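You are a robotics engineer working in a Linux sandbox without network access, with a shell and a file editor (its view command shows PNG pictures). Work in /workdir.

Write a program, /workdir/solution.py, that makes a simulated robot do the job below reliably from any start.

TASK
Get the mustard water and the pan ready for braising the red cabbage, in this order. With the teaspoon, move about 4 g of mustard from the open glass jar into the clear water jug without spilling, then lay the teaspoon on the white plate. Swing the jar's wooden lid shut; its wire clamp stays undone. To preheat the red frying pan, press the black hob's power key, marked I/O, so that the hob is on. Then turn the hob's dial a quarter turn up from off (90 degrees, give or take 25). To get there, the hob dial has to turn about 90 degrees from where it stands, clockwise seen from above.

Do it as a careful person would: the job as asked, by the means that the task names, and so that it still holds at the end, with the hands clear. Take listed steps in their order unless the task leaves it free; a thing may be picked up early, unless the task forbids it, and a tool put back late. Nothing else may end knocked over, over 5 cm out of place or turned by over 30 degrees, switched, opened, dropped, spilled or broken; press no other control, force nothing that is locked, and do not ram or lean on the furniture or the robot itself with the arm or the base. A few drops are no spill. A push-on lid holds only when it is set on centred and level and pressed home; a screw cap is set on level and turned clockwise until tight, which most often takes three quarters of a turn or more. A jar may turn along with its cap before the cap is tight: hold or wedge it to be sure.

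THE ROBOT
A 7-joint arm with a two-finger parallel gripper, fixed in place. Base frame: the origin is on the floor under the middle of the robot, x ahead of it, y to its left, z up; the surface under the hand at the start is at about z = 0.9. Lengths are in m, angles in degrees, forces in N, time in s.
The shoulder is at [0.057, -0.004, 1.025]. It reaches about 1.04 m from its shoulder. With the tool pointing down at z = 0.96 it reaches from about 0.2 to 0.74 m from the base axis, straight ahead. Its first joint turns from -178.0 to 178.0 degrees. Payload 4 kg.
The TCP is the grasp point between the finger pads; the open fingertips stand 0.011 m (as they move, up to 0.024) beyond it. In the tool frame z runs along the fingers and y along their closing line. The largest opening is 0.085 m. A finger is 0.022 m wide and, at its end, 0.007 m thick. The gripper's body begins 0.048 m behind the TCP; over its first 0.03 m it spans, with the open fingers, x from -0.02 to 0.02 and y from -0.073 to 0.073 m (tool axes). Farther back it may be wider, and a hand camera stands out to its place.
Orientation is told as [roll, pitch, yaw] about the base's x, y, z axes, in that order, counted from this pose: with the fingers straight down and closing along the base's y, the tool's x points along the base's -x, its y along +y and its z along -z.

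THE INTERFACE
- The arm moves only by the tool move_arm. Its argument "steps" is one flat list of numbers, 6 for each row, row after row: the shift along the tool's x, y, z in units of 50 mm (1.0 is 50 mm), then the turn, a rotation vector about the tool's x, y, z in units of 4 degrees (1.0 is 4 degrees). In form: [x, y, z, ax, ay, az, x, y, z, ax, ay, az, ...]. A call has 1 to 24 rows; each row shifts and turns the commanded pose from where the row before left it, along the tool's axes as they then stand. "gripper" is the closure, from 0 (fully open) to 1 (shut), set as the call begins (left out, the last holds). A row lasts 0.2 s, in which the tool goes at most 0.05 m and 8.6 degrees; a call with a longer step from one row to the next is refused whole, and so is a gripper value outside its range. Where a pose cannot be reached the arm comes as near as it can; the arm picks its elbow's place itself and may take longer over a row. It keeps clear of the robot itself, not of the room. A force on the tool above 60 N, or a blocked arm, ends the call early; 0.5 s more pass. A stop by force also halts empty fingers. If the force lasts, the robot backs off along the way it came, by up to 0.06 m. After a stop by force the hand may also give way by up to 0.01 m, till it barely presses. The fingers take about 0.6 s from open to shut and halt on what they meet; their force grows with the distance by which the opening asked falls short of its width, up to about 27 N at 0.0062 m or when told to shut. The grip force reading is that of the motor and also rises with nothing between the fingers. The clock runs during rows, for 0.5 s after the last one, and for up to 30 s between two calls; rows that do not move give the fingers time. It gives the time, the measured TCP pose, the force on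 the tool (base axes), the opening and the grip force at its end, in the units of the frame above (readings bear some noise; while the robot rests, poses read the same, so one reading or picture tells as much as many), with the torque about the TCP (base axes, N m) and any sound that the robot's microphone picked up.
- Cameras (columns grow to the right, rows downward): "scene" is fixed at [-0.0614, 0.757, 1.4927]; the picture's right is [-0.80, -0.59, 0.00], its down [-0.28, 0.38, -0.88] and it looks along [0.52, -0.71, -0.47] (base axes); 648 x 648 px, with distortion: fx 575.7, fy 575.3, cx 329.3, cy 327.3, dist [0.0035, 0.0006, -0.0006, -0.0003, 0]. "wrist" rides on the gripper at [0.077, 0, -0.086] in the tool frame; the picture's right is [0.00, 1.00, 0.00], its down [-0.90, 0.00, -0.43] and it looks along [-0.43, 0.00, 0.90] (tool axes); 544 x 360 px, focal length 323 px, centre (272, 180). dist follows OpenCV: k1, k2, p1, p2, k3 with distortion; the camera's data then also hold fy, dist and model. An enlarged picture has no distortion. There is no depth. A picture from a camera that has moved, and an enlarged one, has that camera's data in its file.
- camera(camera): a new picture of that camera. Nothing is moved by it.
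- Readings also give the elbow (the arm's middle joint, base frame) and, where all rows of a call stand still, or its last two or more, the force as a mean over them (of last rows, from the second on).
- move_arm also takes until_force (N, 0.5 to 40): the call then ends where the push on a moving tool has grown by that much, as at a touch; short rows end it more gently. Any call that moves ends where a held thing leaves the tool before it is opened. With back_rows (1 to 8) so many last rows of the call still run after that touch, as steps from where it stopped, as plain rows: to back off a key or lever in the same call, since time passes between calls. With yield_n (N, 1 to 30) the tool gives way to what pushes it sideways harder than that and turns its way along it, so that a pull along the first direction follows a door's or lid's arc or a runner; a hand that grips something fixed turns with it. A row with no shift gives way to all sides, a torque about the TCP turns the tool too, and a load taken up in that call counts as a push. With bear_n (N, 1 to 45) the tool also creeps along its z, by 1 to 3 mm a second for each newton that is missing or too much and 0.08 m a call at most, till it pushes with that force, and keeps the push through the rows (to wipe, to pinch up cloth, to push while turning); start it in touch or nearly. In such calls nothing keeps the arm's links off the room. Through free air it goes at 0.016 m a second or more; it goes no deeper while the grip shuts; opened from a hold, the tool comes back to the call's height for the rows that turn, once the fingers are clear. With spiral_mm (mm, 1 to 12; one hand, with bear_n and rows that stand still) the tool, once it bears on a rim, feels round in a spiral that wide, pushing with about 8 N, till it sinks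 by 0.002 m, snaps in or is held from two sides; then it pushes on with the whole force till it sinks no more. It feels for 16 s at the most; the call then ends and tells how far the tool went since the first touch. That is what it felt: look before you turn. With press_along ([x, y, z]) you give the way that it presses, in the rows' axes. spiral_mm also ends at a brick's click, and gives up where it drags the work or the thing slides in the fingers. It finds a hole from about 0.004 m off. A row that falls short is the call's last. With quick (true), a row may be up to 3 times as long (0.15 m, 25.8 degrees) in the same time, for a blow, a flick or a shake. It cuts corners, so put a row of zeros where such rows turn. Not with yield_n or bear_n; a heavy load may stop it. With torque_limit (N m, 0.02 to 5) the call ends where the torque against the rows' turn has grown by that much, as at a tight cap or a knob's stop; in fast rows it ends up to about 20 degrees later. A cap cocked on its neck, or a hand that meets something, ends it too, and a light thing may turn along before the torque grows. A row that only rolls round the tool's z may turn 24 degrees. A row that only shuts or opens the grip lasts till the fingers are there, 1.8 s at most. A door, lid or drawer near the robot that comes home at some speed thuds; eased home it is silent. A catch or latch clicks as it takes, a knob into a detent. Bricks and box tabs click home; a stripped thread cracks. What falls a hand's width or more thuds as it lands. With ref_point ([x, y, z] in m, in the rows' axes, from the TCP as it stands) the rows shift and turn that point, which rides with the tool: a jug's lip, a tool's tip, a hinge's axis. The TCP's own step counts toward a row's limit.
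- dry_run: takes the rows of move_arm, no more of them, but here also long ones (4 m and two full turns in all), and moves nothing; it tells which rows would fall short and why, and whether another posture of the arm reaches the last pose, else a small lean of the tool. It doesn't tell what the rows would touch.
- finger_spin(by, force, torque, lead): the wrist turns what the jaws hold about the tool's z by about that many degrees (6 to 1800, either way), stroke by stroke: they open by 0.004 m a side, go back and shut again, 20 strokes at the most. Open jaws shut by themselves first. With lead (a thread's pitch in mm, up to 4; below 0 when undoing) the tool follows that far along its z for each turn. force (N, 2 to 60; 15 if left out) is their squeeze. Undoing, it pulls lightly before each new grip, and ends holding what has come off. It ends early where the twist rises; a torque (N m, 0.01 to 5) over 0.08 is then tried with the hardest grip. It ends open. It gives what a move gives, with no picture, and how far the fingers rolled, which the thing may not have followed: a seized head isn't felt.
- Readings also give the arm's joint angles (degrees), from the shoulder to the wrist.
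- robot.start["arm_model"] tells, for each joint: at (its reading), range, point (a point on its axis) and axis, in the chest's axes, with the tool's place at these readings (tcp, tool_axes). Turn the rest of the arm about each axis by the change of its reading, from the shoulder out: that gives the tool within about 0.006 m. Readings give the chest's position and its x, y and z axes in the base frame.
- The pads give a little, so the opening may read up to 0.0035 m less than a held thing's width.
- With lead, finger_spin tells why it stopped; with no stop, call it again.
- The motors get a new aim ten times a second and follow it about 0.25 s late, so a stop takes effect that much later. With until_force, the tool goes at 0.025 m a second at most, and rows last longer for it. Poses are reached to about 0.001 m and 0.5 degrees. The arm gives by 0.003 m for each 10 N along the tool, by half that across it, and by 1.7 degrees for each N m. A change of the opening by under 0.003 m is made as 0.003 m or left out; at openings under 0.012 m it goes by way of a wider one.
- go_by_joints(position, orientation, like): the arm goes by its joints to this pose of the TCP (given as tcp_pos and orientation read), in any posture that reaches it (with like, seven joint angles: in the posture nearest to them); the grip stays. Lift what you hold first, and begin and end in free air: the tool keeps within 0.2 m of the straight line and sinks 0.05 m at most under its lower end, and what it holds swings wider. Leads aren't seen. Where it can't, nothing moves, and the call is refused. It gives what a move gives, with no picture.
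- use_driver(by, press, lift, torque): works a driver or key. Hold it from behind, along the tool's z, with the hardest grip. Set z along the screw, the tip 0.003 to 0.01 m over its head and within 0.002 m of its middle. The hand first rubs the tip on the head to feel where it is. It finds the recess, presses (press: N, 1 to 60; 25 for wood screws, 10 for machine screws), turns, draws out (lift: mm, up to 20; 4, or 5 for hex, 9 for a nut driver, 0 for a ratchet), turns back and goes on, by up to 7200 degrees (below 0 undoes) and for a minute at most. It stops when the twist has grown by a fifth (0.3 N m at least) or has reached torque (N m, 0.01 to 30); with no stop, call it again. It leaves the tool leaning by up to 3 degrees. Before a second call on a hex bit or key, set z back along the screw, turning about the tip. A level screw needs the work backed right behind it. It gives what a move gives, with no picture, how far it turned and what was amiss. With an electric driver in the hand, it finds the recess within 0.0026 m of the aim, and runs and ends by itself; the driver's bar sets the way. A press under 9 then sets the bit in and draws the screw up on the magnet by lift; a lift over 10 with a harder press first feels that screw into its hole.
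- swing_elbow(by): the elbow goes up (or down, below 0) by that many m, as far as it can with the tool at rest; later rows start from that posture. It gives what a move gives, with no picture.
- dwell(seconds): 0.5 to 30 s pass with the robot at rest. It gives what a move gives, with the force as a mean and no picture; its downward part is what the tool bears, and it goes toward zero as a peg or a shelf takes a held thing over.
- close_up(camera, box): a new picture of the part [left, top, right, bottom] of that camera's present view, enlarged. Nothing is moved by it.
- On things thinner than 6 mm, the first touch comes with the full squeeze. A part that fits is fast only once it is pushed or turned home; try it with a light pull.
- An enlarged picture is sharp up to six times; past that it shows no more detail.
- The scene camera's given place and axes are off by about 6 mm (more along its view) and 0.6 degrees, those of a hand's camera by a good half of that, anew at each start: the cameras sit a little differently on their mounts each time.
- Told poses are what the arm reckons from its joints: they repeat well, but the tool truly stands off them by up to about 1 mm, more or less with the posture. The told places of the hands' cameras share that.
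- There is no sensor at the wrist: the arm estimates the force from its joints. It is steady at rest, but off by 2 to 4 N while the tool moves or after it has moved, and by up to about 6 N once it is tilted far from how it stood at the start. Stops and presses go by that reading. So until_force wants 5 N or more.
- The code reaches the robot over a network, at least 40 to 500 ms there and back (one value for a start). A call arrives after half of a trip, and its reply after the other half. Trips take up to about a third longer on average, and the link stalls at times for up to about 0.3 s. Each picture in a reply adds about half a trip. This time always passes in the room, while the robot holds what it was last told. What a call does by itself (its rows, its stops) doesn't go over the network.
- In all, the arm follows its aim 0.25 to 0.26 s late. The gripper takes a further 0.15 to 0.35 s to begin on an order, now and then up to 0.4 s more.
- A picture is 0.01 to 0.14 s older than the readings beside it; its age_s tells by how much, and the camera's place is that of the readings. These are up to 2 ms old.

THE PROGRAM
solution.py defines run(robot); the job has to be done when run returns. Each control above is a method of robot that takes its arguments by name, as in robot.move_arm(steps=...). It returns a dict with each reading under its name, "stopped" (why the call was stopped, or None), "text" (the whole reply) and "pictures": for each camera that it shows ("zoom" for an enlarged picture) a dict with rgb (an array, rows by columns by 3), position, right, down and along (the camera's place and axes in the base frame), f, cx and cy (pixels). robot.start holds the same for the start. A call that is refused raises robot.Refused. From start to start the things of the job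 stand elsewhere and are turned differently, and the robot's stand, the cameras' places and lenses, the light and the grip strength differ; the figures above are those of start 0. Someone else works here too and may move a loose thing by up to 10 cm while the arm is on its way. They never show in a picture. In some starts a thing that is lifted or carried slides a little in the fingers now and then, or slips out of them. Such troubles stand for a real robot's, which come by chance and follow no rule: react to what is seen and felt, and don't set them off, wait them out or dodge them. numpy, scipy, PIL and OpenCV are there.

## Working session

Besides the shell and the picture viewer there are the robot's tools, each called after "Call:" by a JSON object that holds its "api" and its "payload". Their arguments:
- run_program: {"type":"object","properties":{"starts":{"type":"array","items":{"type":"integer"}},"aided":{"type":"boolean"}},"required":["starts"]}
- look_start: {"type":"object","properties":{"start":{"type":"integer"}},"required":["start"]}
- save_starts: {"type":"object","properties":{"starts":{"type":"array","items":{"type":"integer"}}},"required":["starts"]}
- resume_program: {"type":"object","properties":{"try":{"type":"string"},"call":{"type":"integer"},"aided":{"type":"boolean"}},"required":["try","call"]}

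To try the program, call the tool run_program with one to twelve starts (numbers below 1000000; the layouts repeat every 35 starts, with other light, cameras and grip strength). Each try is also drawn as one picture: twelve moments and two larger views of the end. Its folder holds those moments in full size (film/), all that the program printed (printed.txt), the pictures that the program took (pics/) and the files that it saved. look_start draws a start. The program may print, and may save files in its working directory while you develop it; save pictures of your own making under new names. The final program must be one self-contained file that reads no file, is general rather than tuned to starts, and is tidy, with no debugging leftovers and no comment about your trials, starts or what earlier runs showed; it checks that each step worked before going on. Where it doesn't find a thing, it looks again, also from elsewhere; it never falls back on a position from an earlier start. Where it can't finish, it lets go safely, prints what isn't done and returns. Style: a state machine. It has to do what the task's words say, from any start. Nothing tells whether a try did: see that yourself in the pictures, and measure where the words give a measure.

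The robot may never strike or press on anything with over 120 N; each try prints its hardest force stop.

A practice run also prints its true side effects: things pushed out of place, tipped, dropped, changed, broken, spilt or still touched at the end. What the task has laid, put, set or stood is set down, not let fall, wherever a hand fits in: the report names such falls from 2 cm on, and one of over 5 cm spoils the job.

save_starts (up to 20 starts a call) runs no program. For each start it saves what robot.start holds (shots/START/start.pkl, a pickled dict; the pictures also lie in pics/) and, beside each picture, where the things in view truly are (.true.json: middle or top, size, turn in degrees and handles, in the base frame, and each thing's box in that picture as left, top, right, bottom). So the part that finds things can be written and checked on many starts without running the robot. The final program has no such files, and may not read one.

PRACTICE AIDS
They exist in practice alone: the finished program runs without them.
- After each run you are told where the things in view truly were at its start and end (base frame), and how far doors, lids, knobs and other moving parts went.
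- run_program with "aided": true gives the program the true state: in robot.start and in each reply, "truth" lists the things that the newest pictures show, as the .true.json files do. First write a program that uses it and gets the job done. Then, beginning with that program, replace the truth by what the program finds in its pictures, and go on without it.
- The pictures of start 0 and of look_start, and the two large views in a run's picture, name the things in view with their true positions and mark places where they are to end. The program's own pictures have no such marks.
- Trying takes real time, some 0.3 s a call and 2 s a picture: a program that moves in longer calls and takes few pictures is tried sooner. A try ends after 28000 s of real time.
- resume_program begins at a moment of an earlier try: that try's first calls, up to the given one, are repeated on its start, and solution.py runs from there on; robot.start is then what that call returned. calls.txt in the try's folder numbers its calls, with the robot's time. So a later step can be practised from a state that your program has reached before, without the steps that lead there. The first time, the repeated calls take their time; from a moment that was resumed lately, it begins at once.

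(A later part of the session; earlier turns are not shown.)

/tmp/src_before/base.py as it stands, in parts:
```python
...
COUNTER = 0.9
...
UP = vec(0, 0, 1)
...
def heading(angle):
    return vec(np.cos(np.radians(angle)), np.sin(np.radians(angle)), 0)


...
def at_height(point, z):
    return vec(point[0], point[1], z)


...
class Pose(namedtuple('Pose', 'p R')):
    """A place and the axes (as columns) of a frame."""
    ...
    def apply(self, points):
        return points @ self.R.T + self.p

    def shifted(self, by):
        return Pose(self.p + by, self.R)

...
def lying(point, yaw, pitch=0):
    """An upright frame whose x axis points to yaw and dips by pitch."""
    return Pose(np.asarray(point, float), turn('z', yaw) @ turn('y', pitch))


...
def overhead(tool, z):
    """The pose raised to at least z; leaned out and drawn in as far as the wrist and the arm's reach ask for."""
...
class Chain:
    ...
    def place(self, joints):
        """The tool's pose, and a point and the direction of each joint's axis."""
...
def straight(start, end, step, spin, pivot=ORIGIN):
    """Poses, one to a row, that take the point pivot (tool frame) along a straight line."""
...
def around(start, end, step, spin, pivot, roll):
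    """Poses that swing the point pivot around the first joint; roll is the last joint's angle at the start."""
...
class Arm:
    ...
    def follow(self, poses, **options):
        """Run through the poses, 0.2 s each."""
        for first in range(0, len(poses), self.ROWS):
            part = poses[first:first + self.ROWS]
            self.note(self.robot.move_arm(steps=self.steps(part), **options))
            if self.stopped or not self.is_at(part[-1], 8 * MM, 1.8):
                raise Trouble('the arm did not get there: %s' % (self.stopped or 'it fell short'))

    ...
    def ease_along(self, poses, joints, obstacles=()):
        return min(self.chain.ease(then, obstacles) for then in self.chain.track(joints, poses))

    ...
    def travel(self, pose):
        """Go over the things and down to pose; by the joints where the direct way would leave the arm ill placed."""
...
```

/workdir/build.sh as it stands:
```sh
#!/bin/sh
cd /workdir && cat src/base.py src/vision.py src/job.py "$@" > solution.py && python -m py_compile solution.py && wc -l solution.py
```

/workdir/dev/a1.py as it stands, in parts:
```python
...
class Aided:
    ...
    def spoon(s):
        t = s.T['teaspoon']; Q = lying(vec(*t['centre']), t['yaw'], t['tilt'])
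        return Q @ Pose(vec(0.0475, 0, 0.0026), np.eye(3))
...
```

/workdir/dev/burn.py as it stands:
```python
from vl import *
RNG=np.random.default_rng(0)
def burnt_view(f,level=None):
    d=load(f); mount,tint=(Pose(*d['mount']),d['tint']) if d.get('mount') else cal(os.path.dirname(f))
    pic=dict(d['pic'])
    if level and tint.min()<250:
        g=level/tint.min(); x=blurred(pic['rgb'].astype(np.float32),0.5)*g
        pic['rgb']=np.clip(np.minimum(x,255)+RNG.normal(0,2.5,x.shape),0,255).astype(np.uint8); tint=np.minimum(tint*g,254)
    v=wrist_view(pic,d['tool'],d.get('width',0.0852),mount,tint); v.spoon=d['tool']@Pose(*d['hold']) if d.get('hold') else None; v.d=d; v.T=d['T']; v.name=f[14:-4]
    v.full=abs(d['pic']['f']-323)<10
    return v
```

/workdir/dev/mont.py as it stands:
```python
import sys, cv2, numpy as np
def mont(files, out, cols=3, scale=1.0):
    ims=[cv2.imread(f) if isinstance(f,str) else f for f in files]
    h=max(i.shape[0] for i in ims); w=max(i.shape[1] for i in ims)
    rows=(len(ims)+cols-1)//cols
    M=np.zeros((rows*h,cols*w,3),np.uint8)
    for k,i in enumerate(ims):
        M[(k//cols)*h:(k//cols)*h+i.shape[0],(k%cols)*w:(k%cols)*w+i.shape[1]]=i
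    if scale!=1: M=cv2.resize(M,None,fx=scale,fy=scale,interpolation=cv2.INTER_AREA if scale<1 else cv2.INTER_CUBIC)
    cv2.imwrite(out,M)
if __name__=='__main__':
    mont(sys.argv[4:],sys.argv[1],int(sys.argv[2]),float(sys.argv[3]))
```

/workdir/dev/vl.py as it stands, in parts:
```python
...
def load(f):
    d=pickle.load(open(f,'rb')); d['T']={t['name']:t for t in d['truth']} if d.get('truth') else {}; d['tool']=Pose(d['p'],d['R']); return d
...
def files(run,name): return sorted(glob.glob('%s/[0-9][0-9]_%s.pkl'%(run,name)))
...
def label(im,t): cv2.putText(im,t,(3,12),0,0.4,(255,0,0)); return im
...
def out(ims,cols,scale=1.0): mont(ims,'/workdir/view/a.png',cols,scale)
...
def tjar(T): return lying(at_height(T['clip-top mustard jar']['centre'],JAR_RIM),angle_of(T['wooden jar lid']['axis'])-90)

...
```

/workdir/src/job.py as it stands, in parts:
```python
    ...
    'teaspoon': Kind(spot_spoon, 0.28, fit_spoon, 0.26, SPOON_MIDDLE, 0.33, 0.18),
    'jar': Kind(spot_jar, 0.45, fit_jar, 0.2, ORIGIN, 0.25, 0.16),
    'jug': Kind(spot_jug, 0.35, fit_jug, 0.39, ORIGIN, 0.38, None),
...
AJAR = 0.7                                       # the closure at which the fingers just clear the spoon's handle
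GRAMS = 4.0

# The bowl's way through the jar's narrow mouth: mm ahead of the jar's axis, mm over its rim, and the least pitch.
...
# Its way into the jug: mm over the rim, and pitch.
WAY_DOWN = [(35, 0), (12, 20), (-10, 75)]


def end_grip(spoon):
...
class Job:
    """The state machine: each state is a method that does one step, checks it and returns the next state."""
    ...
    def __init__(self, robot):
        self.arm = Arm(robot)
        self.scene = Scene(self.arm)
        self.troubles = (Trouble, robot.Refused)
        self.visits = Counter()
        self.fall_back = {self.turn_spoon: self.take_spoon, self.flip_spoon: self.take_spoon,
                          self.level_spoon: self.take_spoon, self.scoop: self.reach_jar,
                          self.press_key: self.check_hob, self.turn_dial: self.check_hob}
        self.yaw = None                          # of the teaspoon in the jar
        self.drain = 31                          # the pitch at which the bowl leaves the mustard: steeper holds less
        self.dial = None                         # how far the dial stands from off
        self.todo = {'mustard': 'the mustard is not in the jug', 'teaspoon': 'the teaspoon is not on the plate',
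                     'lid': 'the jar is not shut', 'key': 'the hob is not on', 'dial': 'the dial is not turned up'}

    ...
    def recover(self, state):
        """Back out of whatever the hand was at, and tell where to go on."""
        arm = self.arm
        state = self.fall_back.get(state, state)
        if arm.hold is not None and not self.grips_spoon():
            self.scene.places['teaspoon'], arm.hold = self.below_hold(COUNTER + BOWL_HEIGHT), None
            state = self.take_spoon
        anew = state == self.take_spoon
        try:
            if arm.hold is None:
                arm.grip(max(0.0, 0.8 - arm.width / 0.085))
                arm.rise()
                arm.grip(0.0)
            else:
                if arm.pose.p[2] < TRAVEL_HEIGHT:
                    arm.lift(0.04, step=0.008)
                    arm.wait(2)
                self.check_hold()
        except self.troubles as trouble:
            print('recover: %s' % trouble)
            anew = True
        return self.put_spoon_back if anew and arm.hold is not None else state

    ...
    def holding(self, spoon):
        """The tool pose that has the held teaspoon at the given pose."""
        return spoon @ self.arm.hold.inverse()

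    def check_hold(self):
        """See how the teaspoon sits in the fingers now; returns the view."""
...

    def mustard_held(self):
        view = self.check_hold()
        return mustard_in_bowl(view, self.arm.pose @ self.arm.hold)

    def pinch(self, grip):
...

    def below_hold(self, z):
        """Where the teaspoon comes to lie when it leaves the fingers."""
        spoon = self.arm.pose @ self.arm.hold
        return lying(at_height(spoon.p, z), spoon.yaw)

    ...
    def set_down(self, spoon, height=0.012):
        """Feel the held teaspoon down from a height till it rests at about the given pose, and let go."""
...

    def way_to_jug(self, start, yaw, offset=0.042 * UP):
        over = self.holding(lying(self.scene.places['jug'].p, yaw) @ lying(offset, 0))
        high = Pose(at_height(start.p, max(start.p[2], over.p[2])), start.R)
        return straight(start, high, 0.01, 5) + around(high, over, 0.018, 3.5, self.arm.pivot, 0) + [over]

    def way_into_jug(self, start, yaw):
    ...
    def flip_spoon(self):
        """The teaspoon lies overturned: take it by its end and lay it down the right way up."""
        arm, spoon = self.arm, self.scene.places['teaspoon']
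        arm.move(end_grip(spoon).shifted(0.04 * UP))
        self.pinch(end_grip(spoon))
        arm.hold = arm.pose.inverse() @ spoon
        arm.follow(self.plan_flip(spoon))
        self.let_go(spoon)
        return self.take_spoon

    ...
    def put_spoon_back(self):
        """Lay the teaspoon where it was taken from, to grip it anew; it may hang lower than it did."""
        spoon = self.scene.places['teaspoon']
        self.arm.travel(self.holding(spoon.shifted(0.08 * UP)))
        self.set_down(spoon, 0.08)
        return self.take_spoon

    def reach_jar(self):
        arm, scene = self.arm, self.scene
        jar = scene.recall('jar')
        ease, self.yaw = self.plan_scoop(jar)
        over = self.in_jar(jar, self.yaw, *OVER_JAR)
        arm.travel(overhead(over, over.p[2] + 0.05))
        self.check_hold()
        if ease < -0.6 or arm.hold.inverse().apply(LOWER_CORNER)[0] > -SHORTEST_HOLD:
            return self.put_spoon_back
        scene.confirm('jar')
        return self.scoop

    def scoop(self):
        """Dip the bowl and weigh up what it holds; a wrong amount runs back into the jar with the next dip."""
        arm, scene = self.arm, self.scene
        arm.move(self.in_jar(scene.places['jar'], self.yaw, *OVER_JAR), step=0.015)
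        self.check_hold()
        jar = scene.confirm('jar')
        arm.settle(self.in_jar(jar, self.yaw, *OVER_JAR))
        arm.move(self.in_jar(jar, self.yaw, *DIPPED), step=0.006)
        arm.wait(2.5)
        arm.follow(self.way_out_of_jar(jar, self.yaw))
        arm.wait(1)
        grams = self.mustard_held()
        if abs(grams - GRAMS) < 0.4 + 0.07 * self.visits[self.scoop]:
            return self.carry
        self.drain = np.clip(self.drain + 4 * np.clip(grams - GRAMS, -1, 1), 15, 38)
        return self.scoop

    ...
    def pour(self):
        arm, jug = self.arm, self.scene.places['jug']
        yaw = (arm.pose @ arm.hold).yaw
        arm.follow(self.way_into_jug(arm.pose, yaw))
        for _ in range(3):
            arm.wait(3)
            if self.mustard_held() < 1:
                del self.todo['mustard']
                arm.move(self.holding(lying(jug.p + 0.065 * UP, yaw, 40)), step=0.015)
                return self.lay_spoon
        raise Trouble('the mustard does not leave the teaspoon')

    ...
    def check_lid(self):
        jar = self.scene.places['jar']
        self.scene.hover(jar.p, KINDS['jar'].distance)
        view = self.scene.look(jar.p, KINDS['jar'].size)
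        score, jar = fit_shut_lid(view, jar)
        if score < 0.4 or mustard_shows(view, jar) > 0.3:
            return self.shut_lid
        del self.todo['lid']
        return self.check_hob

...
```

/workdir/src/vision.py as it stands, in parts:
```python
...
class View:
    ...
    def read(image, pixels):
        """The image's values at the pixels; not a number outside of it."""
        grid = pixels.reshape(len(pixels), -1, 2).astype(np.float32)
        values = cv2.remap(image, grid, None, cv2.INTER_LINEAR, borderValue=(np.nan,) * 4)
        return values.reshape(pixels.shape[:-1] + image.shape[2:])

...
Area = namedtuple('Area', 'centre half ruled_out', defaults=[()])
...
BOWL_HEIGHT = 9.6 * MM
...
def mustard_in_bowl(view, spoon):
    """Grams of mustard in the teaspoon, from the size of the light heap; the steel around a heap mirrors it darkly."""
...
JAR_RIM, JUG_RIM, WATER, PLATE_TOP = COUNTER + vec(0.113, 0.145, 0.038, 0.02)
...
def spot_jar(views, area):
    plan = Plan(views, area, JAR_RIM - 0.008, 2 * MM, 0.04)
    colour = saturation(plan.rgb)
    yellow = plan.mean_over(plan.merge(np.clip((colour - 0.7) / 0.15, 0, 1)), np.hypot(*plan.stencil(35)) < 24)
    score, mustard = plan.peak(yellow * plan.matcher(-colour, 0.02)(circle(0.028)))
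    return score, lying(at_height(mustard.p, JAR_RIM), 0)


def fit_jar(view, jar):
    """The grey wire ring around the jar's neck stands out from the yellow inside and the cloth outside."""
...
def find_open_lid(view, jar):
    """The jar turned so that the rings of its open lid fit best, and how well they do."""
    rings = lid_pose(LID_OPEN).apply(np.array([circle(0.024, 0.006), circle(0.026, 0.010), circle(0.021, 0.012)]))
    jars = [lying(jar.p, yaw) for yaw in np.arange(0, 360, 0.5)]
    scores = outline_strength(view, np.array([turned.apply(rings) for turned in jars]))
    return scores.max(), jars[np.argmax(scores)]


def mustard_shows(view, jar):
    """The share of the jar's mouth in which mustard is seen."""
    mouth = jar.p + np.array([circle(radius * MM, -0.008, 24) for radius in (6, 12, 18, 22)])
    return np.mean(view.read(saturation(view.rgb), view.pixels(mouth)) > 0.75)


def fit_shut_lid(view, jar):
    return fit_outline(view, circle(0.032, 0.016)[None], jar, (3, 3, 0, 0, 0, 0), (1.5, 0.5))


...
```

```bash
cd /workdir && python dev/summ.py 035 | grep -v REFUSED; grep -n "jug\|plate\|panel\|lid\|shows\|lit\|dial_a\|bowl" runs/035_start116/log.txt | grep -v "pic\|STATE"
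```

```text
035_start116 LTRSC!CPYyJjhKhDh 4.3 0.0 d-4 d90 corner -63..-50 joints 5
    s:spoon 0.50/5 s:jar 0.48/3 s:jug 0.43/4 s:plate 0.59/1 s:panel 0.63/4 f:jug 0.33/2 f:jar 0.28/2 open 0.60/1 f:spoon 0.44/2 f:held 0.42/2 f:shut 0.43/2 f:panel 0.53/2
      TROUBLE carry Trouble('the jug is not where it was')
035_start351 LTUTRSCPYyJjhKhDh 4.2 0.0 d-6 d90 corner -64..-63 joints 7
    s:spoon 0.53/3 s:jar 0.73/3 s:jug 0.49/1 s:plate 0.75/2 s:panel 0.79/1 f:jug 0.72/1 f:jar 0.43/1 open 0.71/1 f:spoon 0.48/1 f:held 0.55/2 f:shut 0.63/2 f:panel 0.55/1
035_start357 LTUTRSCPYyJjhKhDh 3.9 0.0 d-6 d90 corner -63..-56 joints 4
    s:spoon 0.55/2 s:jar 0.75/3 s:jug 0.60/2 s:plate 0.66/2 s:panel 0.76/1 f:jug 0.84/1 f:jar 0.46/1 open 0.64/0 f:spoon 0.47/1 f:held 0.50/2 f:shut 0.63/2 f:panel 0.64/0
035_start387 LTU!TRSCPYyJjhKhDh 4.2 0.0 d-4 d90 corner -63..-57 joints 7
    s:spoon 0.44/6 s:jar 0.71/4 s:jug 0.56/2 s:plate 0.70/3 s:panel 0.79/1 f:jug 0.72/1 f:jar 0.48/2 open 0.71/1 f:spoon 0.44/1 f:held 0.54/2 f:shut 0.64/1 f:panel 0.53/1
      TROUBLE turn_spoon Trouble('the teaspoon is not where it was')
035_start436 LTUTRSCPYyJjhKhDh 4.0 0.0 d-6 d90 corner -64..-50 joints 8
    s:spoon 0.46/5 s:jar 0.72/1 s:jug 0.78/2 s:plate 0.56/2 s:panel 0.80/1 f:jug 0.73/2 f:jar 0.36/1 open 0.60/1 f:spoon 0.42/4 f:held 0.49/2 f:shut 0.63/2 f:panel 0.55/1
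035_start465 LTUTRSCPYyJjhKhDh 3.9 0.0 d-8 d90 corner -63..-62 joints 6
    s:spoon 0.50/4 s:jar 0.75/3 s:jug 0.56/1 s:plate 0.71/3 s:panel 0.75/2 f:jug 0.73/1 f:jar 0.40/1 open 0.66/1 f:spoon 0.46/1 f:held 0.51/1 f:shut 0.69/2 f:panel 0.64/1
20:  spot_jug 0.45 [0.35  0.    1.045] 0.0 err [4.2 0.5] 0.0  (1.0s)
21:  spot_plate 0.81 [ 0.438 -0.246  0.92 ] 0.0 err [1. 1.] 0.0  (0.3s)
22:  spot_panel 0.63 [ 0.639 -0.291  0.952] -90.0 err [ 2. -1.] -0.0  (2.3s)
25:  spot_jug 0.80 [0.348 0.    1.045] 0.0 err [2.2 0.5] 0.0  (0.1s)
26:  fit_jug 0.95 [ 0.3481 -0.0008  1.045 ] 0.0 err [ 2.3 -0.4] 0.0  (0.1s)
32:  find_open_lid 0.60 [0.7014 0.3005 1.013 ] -76.0 err [ 1.4 -0.5] -0.5  (0.0s)
72:  mustard_in_bowl 4.263363435698993
79:  fit_jug 0.33 [ 0.3464 -0.0002  1.045 ] 0.0 err [0.5 0.3] 0.0  (0.1s)
80:TROUBLE carry Trouble('the jug is not where it was')
89:  spot_jug 0.43 [0.3461 0.0012 1.045 ] 0.0 err [0.3 1.6] 0.0  (0.1s)
98:  mustard_in_bowl 0.0
107:  spot_plate 0.98 [ 0.438 -0.246  0.92 ] 0.0 err [1. 1.] 0.0  (0.0s)
112:  spot_plate 0.59 [ 0.438 -0.246  0.92 ] 0.0 err [1. 1.] 0.0  (0.0s)
122:  spot_plate 1.14 [ 0.438 -0.246  0.92 ] 0.0 err [1. 1.] 0.0  (0.0s)
134:  find_open_lid 0.62 [0.7013 0.3    1.013 ] -76.0 err [ 1.3 -1. ] -0.5  (0.0s)
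146:  fit_shut_lid 0.43 [0.7016 0.2988 1.013 ] -76.0 err [ 1.6 -2.2] -0.5  (0.0s)
147:  mustard_shows 0.0
151:  spot_panel 0.81 [ 0.639 -0.294  0.952] -90.0 err [ 2. -4.] -0.0  (0.5s)
152:  fit_panel 0.57 [ 0.6379 -0.2916  0.952 ] -90.3 err [ 0.9 -1.6] -0.3  (0.1s)
154:  display_lit False
158:  fit_panel 0.66 [ 0.6365 -0.2912  0.952 ] -90.4 err [-0.5 -1.2] -0.4  (0.1s)
166:  spot_panel 0.84 [ 0.6365 -0.2942  0.952 ] -90.0 err [-0.5 -4.2] -0.0  (0.6s)
167:  fit_panel 0.53 [ 0.6379 -0.2917  0.952 ] -90.3 err [ 0.9 -1.7] -0.3  (0.1s)
169:  display_lit True
171:  dial_angle -4
175:  fit_panel 0.60 [ 0.6372 -0.2909  0.952 ] -90.3 err [ 0.2 -0.9] -0.3  (0.1s)
186:  spot_panel 0.82 [ 0.6372 -0.2939  0.952 ] -90.0 err [ 0.2 -3.9] -0.0  (0.6s)
187:  fit_panel 0.55 [ 0.6377 -0.2916  0.952 ] -90.3 err [ 0.7 -1.6] -0.3  (0.1s)
189:  display_lit True
191:  dial_angle 90
```

View /workdir/runs/035_start116/film.png

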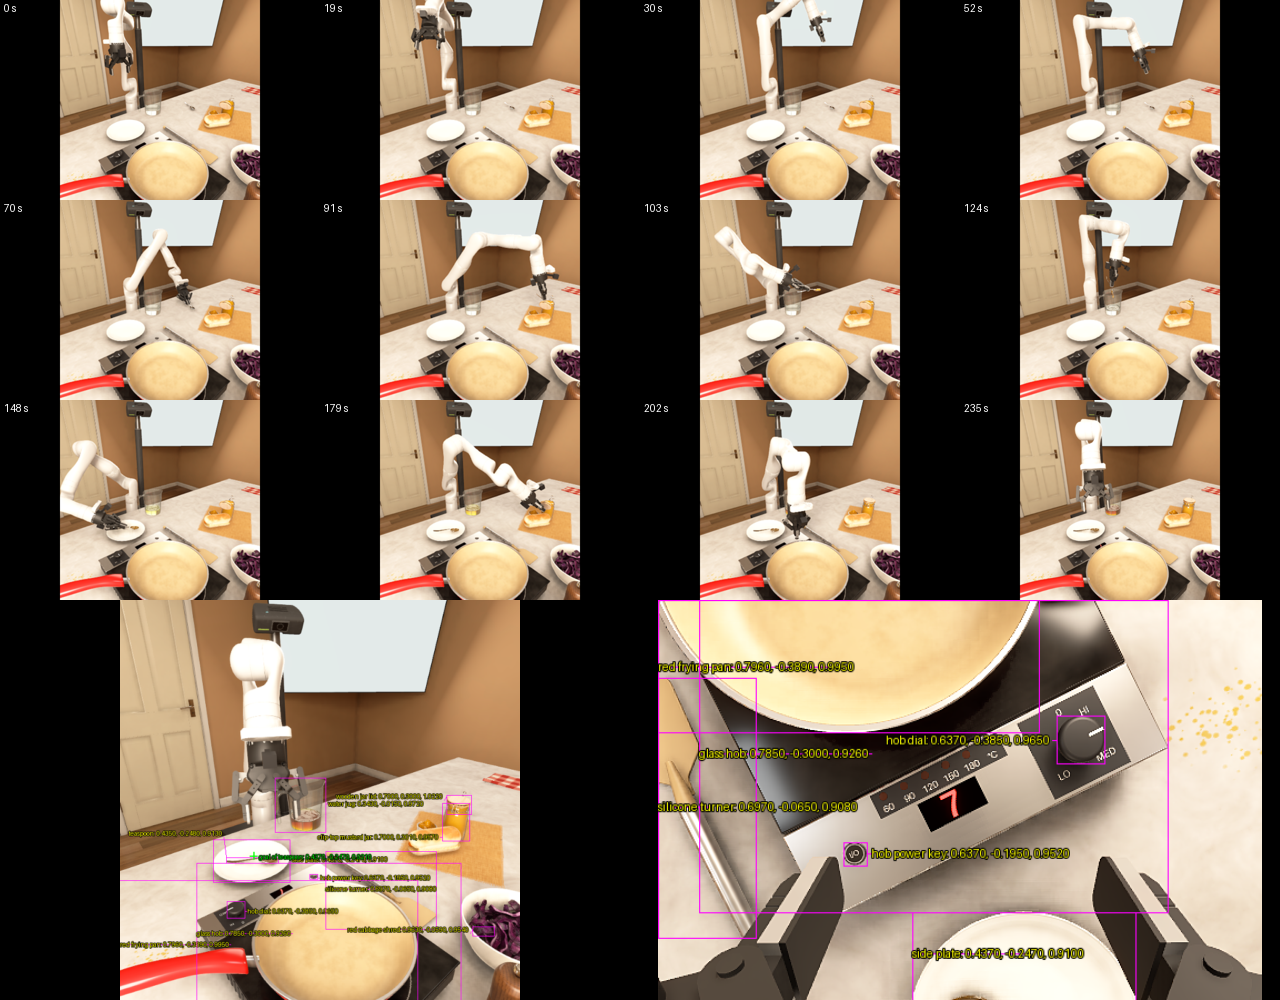

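```bash
cd /workdir/dev && cat > t70.py <<'E'
from burn import *
r='/workdir/runs/035_start116'
ims=[]
for f in files(r,'look_around')[2:4]+files(r,'check_lid')+files(r,'look_around')[7:8]:
    d=load(f); ims.append(label(np.ascontiguousarray(d['pic']['rgb'][:,:,::-1]),f[14:]))
out(ims,2,1)
runs=[r for r in sorted(glob.glob('/workdir/runs/0[23]*')) if r[14:17] in ('027','030','035')]
rng=np.random.default_rng(0); P=[];N=[];O=[];D=[]
for r in runs:
    for f in files(r,'check_lid'):
        v=burnt_view(f); t=tjar(v.T); P.append(fit_shut_lid(v,t)[0])
        for _ in range(3): N.append(fit_shut_lid(v,t.shifted(rng.uniform(0.025,0.06)*heading(rng.uniform(0,360))))[0])
    fs=files(r,'look_around')
    v=burnt_view(fs[-2]); z=burnt_view(fs[-1]); t=tjar(v.T); O.append((fit_shut_lid(z,t)[0],mustard_shows(z,t)))
    s,p=spot_jar([v],Area(t.p,0.2,[t.p])); s2,p2=fit_jar(v,p); s3,_=find_open_lid(v,p2); D.append((s,s2,s3))
print('shut',np.sort(P)[:5],'neg',np.sort(N)[-5:]); O=np.array(O); print('open: fit',np.sort(O[:,0])[-4:],'shows',np.sort(O[:,1])[:4])
D=np.array(D); print('false jar',D.max(0)); print(D[np.argsort(-D[:,0])[:6]])
E
python t70.py
```

```text
shut [0.43 0.49 0.54 0.58 0.58] neg [0.65 0.65 0.67 0.69 0.69]
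open: fit [0.21 0.22 0.23 0.23] shows [1. 1. 1. 1.]
false jar [ 0.24 -0.06  0.27]
[[ 0.24 -0.1   0.24]
 [ 0.24 -0.06  0.21]
 [ 0.24 -0.06  0.22]
 [ 0.23 -0.08  0.25]
 [ 0.23 -0.09  0.2 ]
 [ 0.23 -0.08  0.19]]
```

View /workdir/view/a.png

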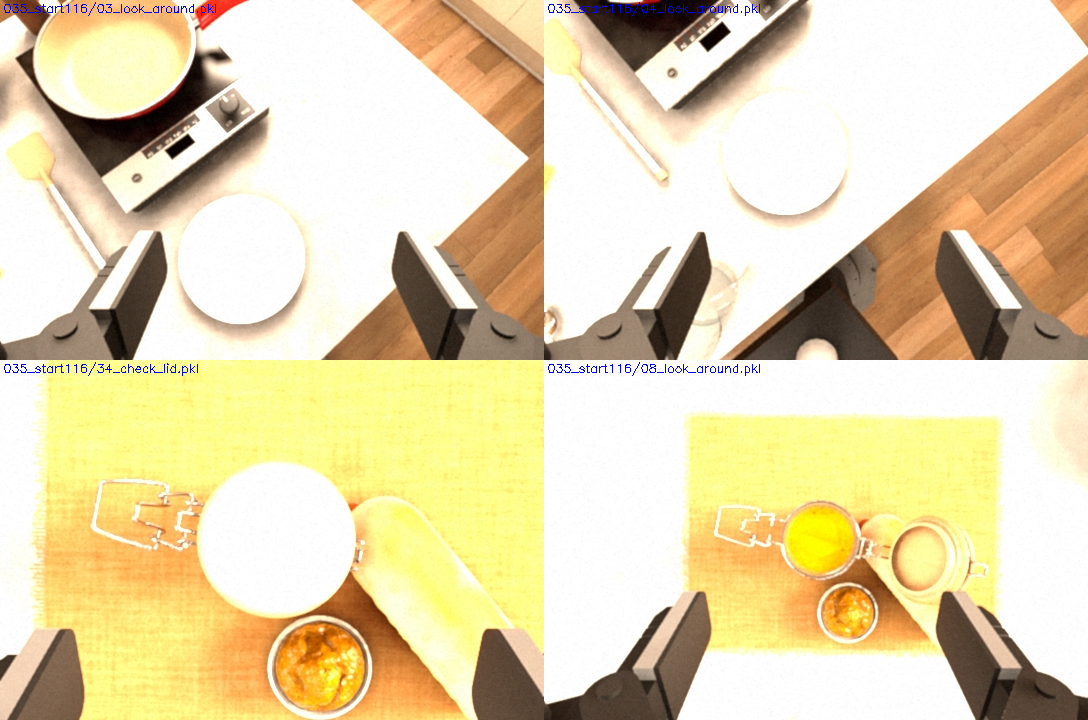

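```bash
cd /workdir && sed -i "s/Kind(spot_jar, 0.45,/Kind(spot_jar, 0.36,/; s/if score < 0.4 or mustard_shows/if score < 0.32 or mustard_shows/" src/job.py && grep -n "spot_jar, \|mustard_shows" src/job.py && cd dev && cat > t71.py <<'E'
from vl import *
ims=[]
for r in ['035_start387','035_start465']:
    f=files('/workdir/runs/'+r,'look_around')[2]; d=load(f); ims.append(label(np.ascontiguousarray(d['pic']['rgb'][:,:,::-1]),f[14:]))
out(ims,2,1.2)
E
python t71.py
```

```text
10:    'jar': Kind(spot_jar, 0.36, fit_jar, 0.2, ORIGIN, 0.25, 0.16),
591:        if score < 0.32 or mustard_shows(view, jar) > 0.3:
```

View /workdir/view/a.png

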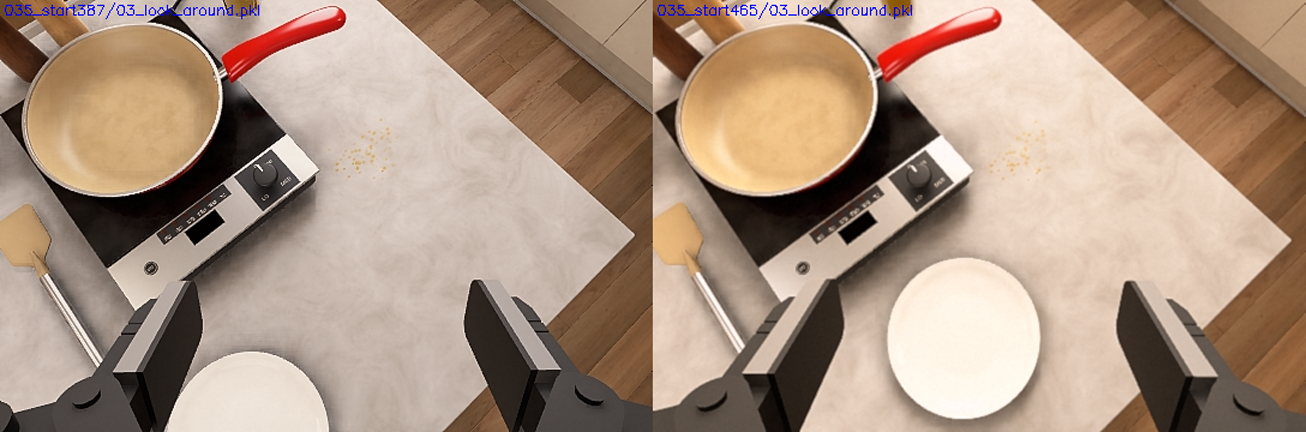

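```bash
cd /workdir && cat dev/x_giveup.py; python - <<'E'
p='src/job.py'; s=open(p).read()
def rep(a,b):
    global s
    assert s.count(a)==1,(a,s.count(a)); s=s.replace(a,b)
rep('''        self.dial = None                         # how far the dial stands from off
''','''        self.grams = 0.0                         # of mustard in the teaspoon, as last seen
        self.dial = None                         # how far the dial stands from off
''')
rep('''    def mustard_held(self):
        view = self.check_hold()
        return mustard_in_bowl(view, self.arm.pose @ self.arm.hold)
''','''    def check_load(self):
        view = self.check_hold()
        self.grams = mustard_in_bowl(view, self.arm.pose @ self.arm.hold)
''')
rep('''        grams = self.mustard_held()
        if abs(grams - GRAMS) < 0.4 + 0.07 * self.visits[self.scoop]:
            return self.carry
        self.drain = np.clip(self.drain + 4 * np.clip(grams - GRAMS, -1, 1), 15, 38)
''','''        self.check_load()
        if abs(self.grams - GRAMS) < 0.4 + 0.07 * self.visits[self.scoop]:
            return self.carry
        self.drain = np.clip(self.drain + 4 * np.clip(self.grams - GRAMS, -1, 1), 15, 38)
''')
rep('''            if self.mustard_held() < 1:
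''','''            self.check_load()
            if self.grams < TRACE:
''')
rep("GRAMS = 4.0\n","GRAMS, TRACE = 4.0, 1.0                          # a spoonful; and what may cling to an emptied teaspoon\n")
rep('''    def way_to_jug(self, start, yaw, offset=0.042 * UP):
        over = self.holding(lying(self.scene.places['jug'].p, yaw) @ lying(offset, 0))
        high = Pose(at_height(start.p, max(start.p[2], over.p[2])), start.R)
        return straight(start, high, 0.01, 5) + around(high, over, 0.018, 3.5, self.arm.pivot, 0) + [over]
''','''    def level_way(self, start, point, yaw):
        """A gentle way for the full teaspoon, to a point that is higher than the jug."""
        over = self.holding(lying(point, yaw))
        high = Pose(at_height(start.p, max(start.p[2], over.p[2])), start.R)
        return straight(start, high, 0.01, 5) + around(high, over, 0.018, 3.5, self.arm.pivot, 0) + [over]

    def way_to_jug(self, start, yaw, offset=OVER_JUG * UP):
        return self.level_way(start, lying(self.scene.places['jug'].p, yaw).apply(offset), yaw)
''')
rep('''WAY_DOWN = [(35, 0), (12, 20), (-10, 75)]
''','''WAY_DOWN = [(35, 0), (12, 20), (-10, 75)]
OVER_JUG = 0.042
''')
rep('''        spoon = self.scene.places['teaspoon']
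        self.arm.travel(self.holding(spoon.shifted(0.08 * UP)))
        self.set_down(spoon, 0.08)
''','''        arm, spoon = self.arm, self.scene.places['teaspoon']
        if self.grams > TRACE and self.visits[self.put_spoon_back] < 3:
            arm.follow(self.level_way(arm.pose, at_height(spoon.p, JUG_RIM + OVER_JUG), spoon.yaw))
        else:
            arm.travel(self.holding(spoon.shifted(0.08 * UP)))
        self.set_down(spoon, 0.08)
''')
open(p,'w').write(s)
E
awk 'length>120{print FILENAME": "FNR}' src/*.py; grep -n "mustard_held" src/*.py dev/hook.py dev/x_*.py; grep -n "" runs/035_start465/calls.txt | sed -n 55,90p | cut -c1-110; grep -n "STATE" runs/035_start465/log.txt
```

```text
_scoop = Job.scoop
@functools.wraps(_scoop)
def scoop(s):
    _scoop(s); s.visits[s.scoop] = 99; return s.scoop
Job.scoop = scoop
dev/x_drain.py:9:        a.follow(s.way_out_of_jar(jar, yaw)); a.wait(1); log('RESULT drain', drain, '%.2f' % s.mustard_held())
dev/x_drain.py:12:    a.follow(s.way_out_of_jar(jar, yaw)); a.wait(1); log('RESULT full', '%.2f' % s.mustard_held())
dev/x_drain.py:15:        a.move(s.in_jar(jar, yaw, 0, 35, 0), step=0.01); a.wait(1); log('RESULT tip', pitch, '%.2f' % s.mustard_held())
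dev/x_dump.py:13:        g = s.mustard_held(); tot += g; log('RESULT', k, g, tot)
dev/x_dump.py:17:        a.move(s.holding(lying(at_height(P, 0.95), yaw, 75)), step=0.015); a.wait(3); s.mustard_held()
55:55 107.7 s close_up
56:56 109.8 s move_arm
57:57 110.0 s close_up
58:58 110.7 s close_up
59:59 112.0 s move_arm
60:60 115.1 s move_arm
61:61 118.4 s dwell
62:62 122.3 s move_arm
63:63 124.1 s dwell
64:64 124.3 s close_up
65:65 130.4 s move_arm
66:66 131.6 s move_arm
67:67 131.8 s close_up
68:68 132.5 s camera
69:69 136.6 s move_arm
70:70 140.3 s dwell
71:71 140.6 s close_up
72:72 143.8 s move_arm
73:73 145.1 s move_arm
74:74 150.5 s go_by_joints
75:75 152.0 s move_arm
76:76 152.3 s close_up
77:77 153.0 s camera
78:78 156.2 s move_arm
79:79 156.5 s close_up
80:80 157.2 s camera
81:81 159.1 s move_arm
82:82 161.5 s move_arm
83:83 162.6 s move_arm
84:84 164.8 s move_arm
85:85 166.3 s move_arm
86:86 168.2 s move_arm
87:87 172.6 s move_arm
88:88 172.8 s camera
89:89 173.2 s close_up
90:90 175.0 s move_arm
1:STATE look_around t 0.0
34:STATE take_spoon t 45.0
41:STATE turn_spoon t 48.8
58:STATE take_spoon t 79.1
75:STATE reach_jar t 100.0
82:STATE scoop t 106.8
96:STATE carry t 124.1
103:STATE pour t 131.6
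110:STATE lay_spoon t 143.8
129:STATE check_plate t 168.2
136:STATE shut_lid t 172.6
153:STATE check_lid t 198.4
158:STATE check_hob t 201.0
165:STATE press_key t 205.8
173:STATE check_hob t 217.4
182:STATE turn_dial t 219.5
193:STATE check_hob t 238.8
```

```bash
cd /workdir && python - <<'E'
p='src/job.py'; s=open(p).read()
def rep(a,b):
    global s
    assert s.count(a)==1,(a,s.count(a)); s=s.replace(a,b)
rep('''        arm, spoon = self.arm, self.scene.places['teaspoon']
        if self.grams > TRACE and self.visits[self.put_spoon_back] < 3:
            arm.follow(self.level_way(arm.pose, at_height(spoon.p, JUG_RIM + OVER_JUG), spoon.yaw))
        else:
            arm.travel(self.holding(spoon.shifted(0.08 * UP)))
        self.set_down(spoon, 0.08)
''','''        spoon = self.scene.places['teaspoon']
        self.bring(self.holding(spoon.shifted(0.08 * UP)))
        self.set_down(spoon, 0.08)
''')
rep('''        arm.travel(overhead(over, over.p[2] + 0.05))
''','''        self.bring(overhead(over, over.p[2] + 0.05))
''')
rep('''    def below_hold(self, z):''','''    def bring(self, tool):
        """Take the teaspoon to a tool pose; with mustard in it, keep it level and stop above that place."""
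        arm, spoon = self.arm, tool @ self.arm.hold
        if self.grams > TRACE:
            way = self.level_way(arm.pose, at_height(spoon.p, JUG_RIM + OVER_JUG), spoon.yaw)
            if arm.ease_along(way, arm.joints) > -0.3:
                arm.follow(way)
                return
        arm.travel(tool)

    def below_hold(self, z):''')
rep('''            self.scene.places['teaspoon'], arm.hold = self.below_hold(COUNTER + BOWL_HEIGHT), None
            state = self.take_spoon
''','''            self.scene.places['teaspoon'], arm.hold = self.below_hold(COUNTER + BOWL_HEIGHT), None
            state, self.grams = self.take_spoon, 0.0
''')
open(p,'w').write(s)
E
cat > dev/x_loaded.py <<'E'

# first start: give up over the jug with a full spoon; second: put the full spoon back and go on
_carry = Job.carry
@functools.wraps(_carry)
def carry(s):
    r = _carry(s)
    if not DEV.get('did'):
        DEV['did'] = 1
        if s.scene.places['jug'].p[1] > 0.15: s.visits[s.carry] = 99; return s.carry
        return s.put_spoon_back
    return r
Job.carry = carry
E
./build.sh dev/hook.py dev/x_loaded.py
```

```text
1580 solution.py
```

Call:
{"api": "run_program", "payload": {"starts": [465,351], "aided": true}}

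```text
start 465: the program ran to its end; ended at 154 s after 77 calls; force stops 0; side effects: spilled 4 ml or g; something was spilt; picture: runs/036_start465/film.png
truly, at the start (base frame, m): teaspoon middle [0.343, 0.405, 0.907], turned 142.0 degrees; clip-top mustard jar middle [0.65, 0.351, 0.957], turned -76.0 degrees; water jug middle [0.327, 0.206, 0.972], turned -13.0 degrees; side plate middle [0.393, -0.252, 0.91], turned 13.0 degrees; wooden jar lid middle [0.67, 0.272, 1.022], turned to 125.0 degrees (shut 0.0, open 125.0); hob power key middle [0.587, -0.145, 0.952], slid to -0.0 (shut 0.0, open 0.002); hob dial middle [0.587, -0.335, 0.965], turned to 0.0 degrees (shut 0.0, open 235.0); silicone turner middle [0.647, -0.015, 0.908], turned 180.0 degrees; heap of mustard middle [0.595, 0.294, 0.927]; hot dog bun middle [0.656, 0.24, 0.931]; little mustard dish middle [0.595, 0.293, 0.918], turned -92.0 degrees; frankfurter sausage middle [0.65, 0.247, 0.927]
truly, at the end (base frame, m): teaspoon middle [0.388, 0.484, 0.907], turned 115.0 degrees; clip-top mustard jar middle [0.65, 0.351, 0.957], turned -76.0 degrees; water jug middle [0.327, 0.206, 0.972], turned -13.0 degrees; side plate middle [0.393, -0.252, 0.91], turned 13.0 degrees; wooden jar lid middle [0.67, 0.272, 1.022], turned to 125.0 degrees (shut 0.0, open 125.0); hob power key middle [0.587, -0.145, 0.952], slid to -0.0 (shut 0.0, open 0.002); hob dial middle [0.587, -0.335, 0.965], turned to 0.0 degrees (shut 0.0, open 235.0); wire clamp bow middle [0.63, 0.427, 1.007], slid to -0.0 (shut 0.0, open 0.009); wire clamp loop middle [0.634, 0.413, 1.006], turned to 235.0 degrees (shut 0.0, open 235.0); wire clamp lever middle [0.637, 0.401, 1.017], turned to 154.2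 degrees (shut 0.0, open 155.0); heap of mustard middle [0.595, 0.293, 0.927]; little mustard dish middle [0.595, 0.293, 0.918], turned -93.0 degrees; burlap cloth middle [0.664, 0.329, 0.901], its own corners [[0.467, 0.436, 0.901], [0.617, 0.109, 0.901], [0.862, 0.222, 0.901], [0.715, 0.55, 0.901]], 100% lying open; frankfurter sausage middle [0.65, 0.247, 0.927]; hot dog bun middle [0.656, 0.24, 0.931]
truly, parts that move: wooden jar lid turns from 0 (shut) to 125 (open) degrees: 125 at the start, 125 to 125 on the way, 125 at the end; hob power key slides from 0 (shut) to 2 (open) mm: -0 at the start, -0 to -0 on the way, -0 at the end; hob dial turns from 0 (shut) to 235 (open) degrees: 0 at the start, 0 to 0 on the way, 0 at the end; wire clamp lever turns from 0 (shut) to 155 (open) degrees: 155 at the start, 154.2 to 155 on the way, 154.2 at the end; wire clamp loop turns from 0 (shut) to 235 (open) degrees: 235 at the start, 235 to 235 on the way, 235 at the end; wire clamp bow slides from 0 (shut) to 9 (open) mm: -0 at the start, -0 to -0 on the way, -0 at the end
Not done: the mustard is not in the jug; the teaspoon is not on the plate; the jar is not shut; the hob is not on; the dial is not turned up.

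start 351: the program ran to its end; ended at 325 s after 169 calls; force stops 0; side effects: none; picture: runs/036_start351/film.png
truly, at the start (base frame, m): teaspoon middle [0.329, 0.429, 0.907], turned 22.0 degrees; clip-top mustard jar middle [0.65, 0.351, 0.957], turned -76.0 degrees; water jug middle [0.32, 0.128, 0.972], turned -171.0 degrees; side plate middle [0.38, -0.205, 0.91], turned -172.0 degrees; wooden jar lid middle [0.67, 0.272, 1.022], turned to 125.0 degrees (shut 0.0, open 125.0); hob power key middle [0.587, -0.145, 0.952], slid to -0.0 (shut 0.0, open 0.002); hob dial middle [0.587, -0.335, 0.965], turned to 0.0 degrees (shut 0.0, open 235.0); silicone turner middle [0.647, -0.015, 0.908], turned 180.0 degrees
truly, at the end (base frame, m): teaspoon middle [0.379, -0.207, 0.913], turned -130.0 degrees; clip-top mustard jar middle [0.65, 0.351, 0.957], turned -76.0 degrees; water jug middle [0.32, 0.128, 0.972], turned -171.0 degrees; side plate middle [0.38, -0.205, 0.91], turned -172.0 degrees; wooden jar lid middle [0.65, 0.35, 1.022], turned to -0.0 degrees (shut 0.0, open 125.0); hob power key middle [0.587, -0.145, 0.952], slid to -0.0 (shut 0.0, open 0.002); hob dial middle [0.587, -0.335, 0.965], turned to 90.5 degrees (shut 0.0, open 235.0); red frying pan middle [0.746, -0.339, 0.995], turned -108.0 degrees; glass hob middle [0.735, -0.25, 0.926], turned -90.0 degrees; silicone turner middle [0.647, -0.015, 0.908], turned 180.0 degrees
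truly, parts that move: wooden jar lid turns from 0 (shut) to 125 (open) degrees: 125 at the start, -0 to 125 on the way, -0 at the end; hob power key slides from 0 (shut) to 2 (open) mm: -0 at the start, -0 to 0.8 on the way, -0 at the end; hob dial turns from 0 (shut) to 235 (open) degrees: 0 at the start, 0 to 90.5 on the way, 90.5 at the end; wire clamp lever turns from 0 (shut) to 155 (open) degrees: 155 at the start, 150.9 to 155 on the way, 150.9 at the end; wire clamp loop turns from 0 (shut) to 235 (open) degrees: 235 at the start, 235 to 235 on the way, 235 at the end; wire clamp bow slides from 0 (shut) to 9 (open) mm: -0 at the start, -0 to -0 on the way, -0 at the end
All done.
```

```bash
cd /workdir && python dev/summ.py 036 | grep -v REFUSED; awk '/STATE carry/{p=1} p' runs/036_start465/log.txt | cut -c1-170; awk '/STATE put_spoon_back/{p=1} /STATE pour/{p=0} p' runs/036_start351/log.txt | cut -c1-170 | grep -v "pic "
```

```text
036_start351 LTUTRSCBTRSCPYyJjhKhDh 4.0 3.5 0.0 d-6 d90 corner -64..-62 joints 6
    s:spoon 0.52/6 s:jar 0.74/3 s:jug 0.49/1 s:plate 0.72/2 s:panel 0.79/1 f:jug 0.71/1 f:jar 0.27/4 open 0.71/1 f:spoon 0.48/1 f:held 0.51/3 f:shut 0.62/2 f:panel 0.56/1
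036_start465 LTUTRSCXB! 4.1 corner -64..-63 joints 4
    s:spoon 0.51/3 s:jar 0.74/3 s:jug 0.56/1 s:plate 0.91 s:panel 0.79/2 f:jug 0.72/1 f:jar 0.44/1 open 0.67/1 f:spoon 0.44/0 f:held 0.48/1
STATE carry t 121.5
    move t 128.0 [0.3413, 0.1344, 1.1015] q [-64, 39, -76, 103, -21, 78, 103] w 0.0071 F [2.3, -0.1, -1.3]  
    move t 129.0 [0.3412, 0.1346, 1.1012] q [-64, 39, -76, 103, -21, 78, 102] w 0.0071 F [1.9, -0.2, -1.2]  
  pic 22_carry 0.08
  fit_held_spoon 0.72 [0.3142 0.209  1.0868] 109.3 err [-1.3  1.   0.9] 0.3 hold [26.8  0.1 75.8] pitch -0.5 corner -63.8 (0.5s)
  pic 23_carry 
  fit_jug 0.72 [0.3121 0.2099 1.045 ] 0.0 err [-0.5  0.6] 0.0  (0.1s)
STATE give_up t 129.0
STATE put_spoon_back t 129.0
    move t 135.4 [0.4009, 0.4571, 1.1003] q [-6, 46, -63, 80, -20, 57, 82] w 0.0071 F [2.1, -2.2, -1.8]  
    move t 138.3 [0.4021, 0.4569, 1.0046] q [-6, 54, -61, 87, -17, 47, 90] w 0.0071 F [1.4, -2.1, -1.9]  
    move t 143.6 [0.4008, 0.457, 0.9228] q [-5, 62, -58, 91, -16, 40, 97] w 0.0071 F [2.7, -0.8, 0.0] stopped in row 23: the force on the tool changed by as much as was a
    move t 144.7 [0.4009, 0.457, 0.9243] q [-5, 62, -58, 91, -16, 40, 97] w 0.0071 F [2.8, -0.2, -0.8]  
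    move t 146.8 [0.4008, 0.457, 0.9243] q [-5, 62, -58, 91, -16, 40, 97] w 0.026 F [2.8, -0.3, -0.5]  
    move t 148.3 [0.401, 0.4568, 0.9538] q [-6, 59, -59, 90, -17, 43, 94] w 0.026 F [2.0, -0.8, -1.5]  
    move t 150.3 [0.4012, 0.4561, 1.1103] q [-6, 45, -63, 79, -20, 58, 82] w 0.0851 F [2.6, 0.1, -1.2]  
STATE recover t 150.3
    move t 152.0 [0.4012, 0.456, 1.1099] q [-6, 45, -63, 79, -20, 58, 82] w 0.0851 F [2.6, 0.1, -1.3]  
    move t 153.8 [0.4012, 0.456, 1.1099] q [-6, 45, -63, 79, -20, 58, 82] w 0.0851 F [2.6, 0.1, -1.2]  
END 153.8 cpu 14.492466582
STATE put_spoon_back t 125.7
    move t 132.2 [0.3405, 0.3957, 1.102] q [-12, 58, -84, 80, 0, 70, 76] w 0.0072 F [0.4, -0.4, 0.2]  
    move t 133.2 [0.3322, 0.4118, 1.1012] q [-9, 59, -83, 79, 0, 70, 76] w 0.0072 F [-0.3, 0.3, -1.2]  
    move t 136.1 [0.3328, 0.4109, 1.0048] q [-9, 65, -78, 86, 4, 62, 81] w 0.0072 F [1.1, -0.2, 0.4]  
    move t 141.3 [0.3327, 0.4103, 0.9231] q [-9, 72, -74, 90, 8, 56, 86] w 0.0072 F [0.8, -0.5, 1.0] stopped in row 23: the force on the tool changed by as much as was as
    move t 142.3 [0.3329, 0.4103, 0.924] q [-9, 72, -74, 90, 8, 56, 86] w 0.0072 F [-0.1, 0.3, -0.4]  
    move t 144.4 [0.3329, 0.4103, 0.924] q [-9, 72, -74, 90, 8, 56, 86] w 0.026 F [-0.2, 0.3, -0.2]  
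    move t 146.0 [0.3325, 0.4104, 0.9539] q [-9, 70, -75, 89, 6, 58, 84] w 0.026 F [0.8, 0.2, -0.2]  
    move t 147.8 [0.3327, 0.4096, 1.1099] q [-9, 57, -83, 78, -1, 71, 76] w 0.0853 F [0.8, 0.4, -0.3]  
STATE take_spoon t 147.8
    move t 149.1 [0.3329, 0.4106, 1.16] q [-8, 54, -84, 72, -3, 77, 73] w 0.0853 F [0.4, -0.2, 0.5]  
    go_b t 153.7 [0.2944, 0.404, 1.1602] q [56, 2, -3, 88, 0, 63, 0] w 0.0853 F [2.2, -0.2, -1.1]  
    move t 155.0 [0.2942, 0.4039, 1.1287] q [56, 3, -3, 93, 0, 57, 0] w 0.0853 F [1.8, 0.4, -0.2]  
  spot_spoon 0.52 [0.2732 0.467  0.9096] 138.0 err [-5.7  0.8] 4.0  (0.7s)
  rest level 0.56 along 0.15 tilt 5
  fit_spoon 0.56 [0.2789 0.4665 0.9096] 134.0 err [-0.1  0.3] -0.0  (0.5s)
    move t 161.3 [0.3334, 0.4107, 0.9624] q [23, 42, -2, 91, -54, 80, 135] w 0.0853 F [0.4, 0.7, -0.1]  
  rest level 0.58 along 0.56 tilt 5
    move t 164.0 [0.3324, 0.41, 0.9304] q [23, 45, -3, 92, -54, 77, 138] w 0.0256 F [1.0, 1.5, 0.9]  
    move t 166.0 [0.3327, 0.4097, 0.9213] q [22, 46, -3, 93, -54, 76, 140] w 0.0256 F [0.7, 0.5, 2.3] stopped in row 7: the force on the tool changed by as much as was as
    move t 167.1 [0.3329, 0.4098, 0.9235] q [22, 46, -3, 93, -54, 76, 139] w 0.0256 F [-0.5, 0.5, 0.4]  
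    move t 169.1 [0.3317, 0.41, 0.9232] q [22, 46, -3, 93, -54, 76, 139] w 0.0072 F [0.1, 0.4, -0.3]  
    move t 170.6 [0.3326, 0.41, 0.9632] q [22, 42, -4, 91, -53, 79, 135] w 0.0072 F [0.8, 0.9, -0.1]  
  fit_held_spoon 0.65 [0.2784 0.4658 0.9486] 134.2 err [-0.6  0.6  3.2] 0.2 hold [26.3  0.  74.6] pitch 0.4 corner -62.4 (0.5s)
STATE reach_jar t 170.6
    move t 176.9 [0.4444, 0.3766, 1.1004] q [16, 23, 2, 96, -66, 72, 115] w 0.0072 F [1.3, 0.9, -0.8]  
    move t 180.5 [0.6003, 0.2898, 1.1004] q [18, 15, 6, 108, -88, 33, 109] w 0.0072 F [2.0, -1.0, -0.3]  
  fit_held_spoon 0.69 [0.6496 0.3497 1.0866] 51.0 err [ 0.7 -0.2  2.3] -0.0 hold [26.4 -0.2 74.3] pitch -0.4 corner -62.2 (0.5s)
  fit_jar 0.27 [0.6541 0.354  1.013 ] -76.0 err [4.1 3. ] -0.5  (0.1s)
STATE scoop t 180.5
    move t 183.9 [0.6209, 0.3138, 1.1072] q [41, 33, 34, 57, -30, 75, 40] w 0.0072 F [1.3, 0.0, -0.5]  
  fit_held_spoon 0.51 [0.6538 0.3538 1.0458] 51.5 err [ 0.2 -0.5 -3. ] 0.5 hold [25.1 -0.8 76.2] pitch 39.8 corner -63.1 (0.5s)
  fit_jar 0.65 [0.6507 0.35   1.013 ] -76.0 err [ 0.7 -1. ] -0.5  (0.1s)
    move t 186.1 [0.6157, 0.3093, 1.1074] q [43, 30, 34, 62, -29, 71, 41] w 0.0072 F [0.1, 0.6, -1.3]  
    move t 189.1 [0.6231, 0.3173, 1.0552] q [43, 35, 33, 61, -28, 70, 41] w 0.0072 F [0.8, -1.0, -0.8]  
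    dwel t 192.2 [0.623, 0.3173, 1.0554] q [43, 35, 33, 61, -28, 70, 41] w 0.0072 F [0.5, -0.9, -0.9]  
    move t 196.5 [0.599, 0.2894, 1.0585] q [21, 19, 10, 114, -108, 35, 130] w 0.0072 F [2.2, -0.7, -1.2]  
    dwel t 198.2 [0.5989, 0.2897, 1.0587] q [21, 19, 10, 114, -107, 35, 130] w 0.0072 F [2.3, -0.7, -1.2]  
  fit_held_spoon 0.70 [0.6497 0.3494 1.0467] 50.2 err [ 1.1 -0.1  2.6] 0.2 hold [26.3 -0.5 74.8] pitch -1.8 corner -62.6 (0.4s)
  mustard_in_bowl 3.489509907556109
STATE carry t 198.2
    move t 204.4 [0.3596, 0.0813, 1.1009] q [-11, 4, 29, 123, -54, 90, 138] w 0.0072 F [3.2, 0.0, -0.5]  
    move t 205.9 [0.3207, 0.0537, 1.1016] q [-16, 5, 32, 122, -46, 98, 144] w 0.0072 F [2.4, 0.4, 0.5]  
  fit_held_spoon 0.68 [0.3348 0.13   1.0878] 80.2 err [0.5 0.1 0.9] 0.2 hold [26.3 -0.4 74.2] pitch -0.7 corner -62.2 (0.4s)
  fit_jug 0.73 [0.3345 0.1297 1.045 ] 0.0 err [-0.2 -0.6] 0.0  (0.1s)
```

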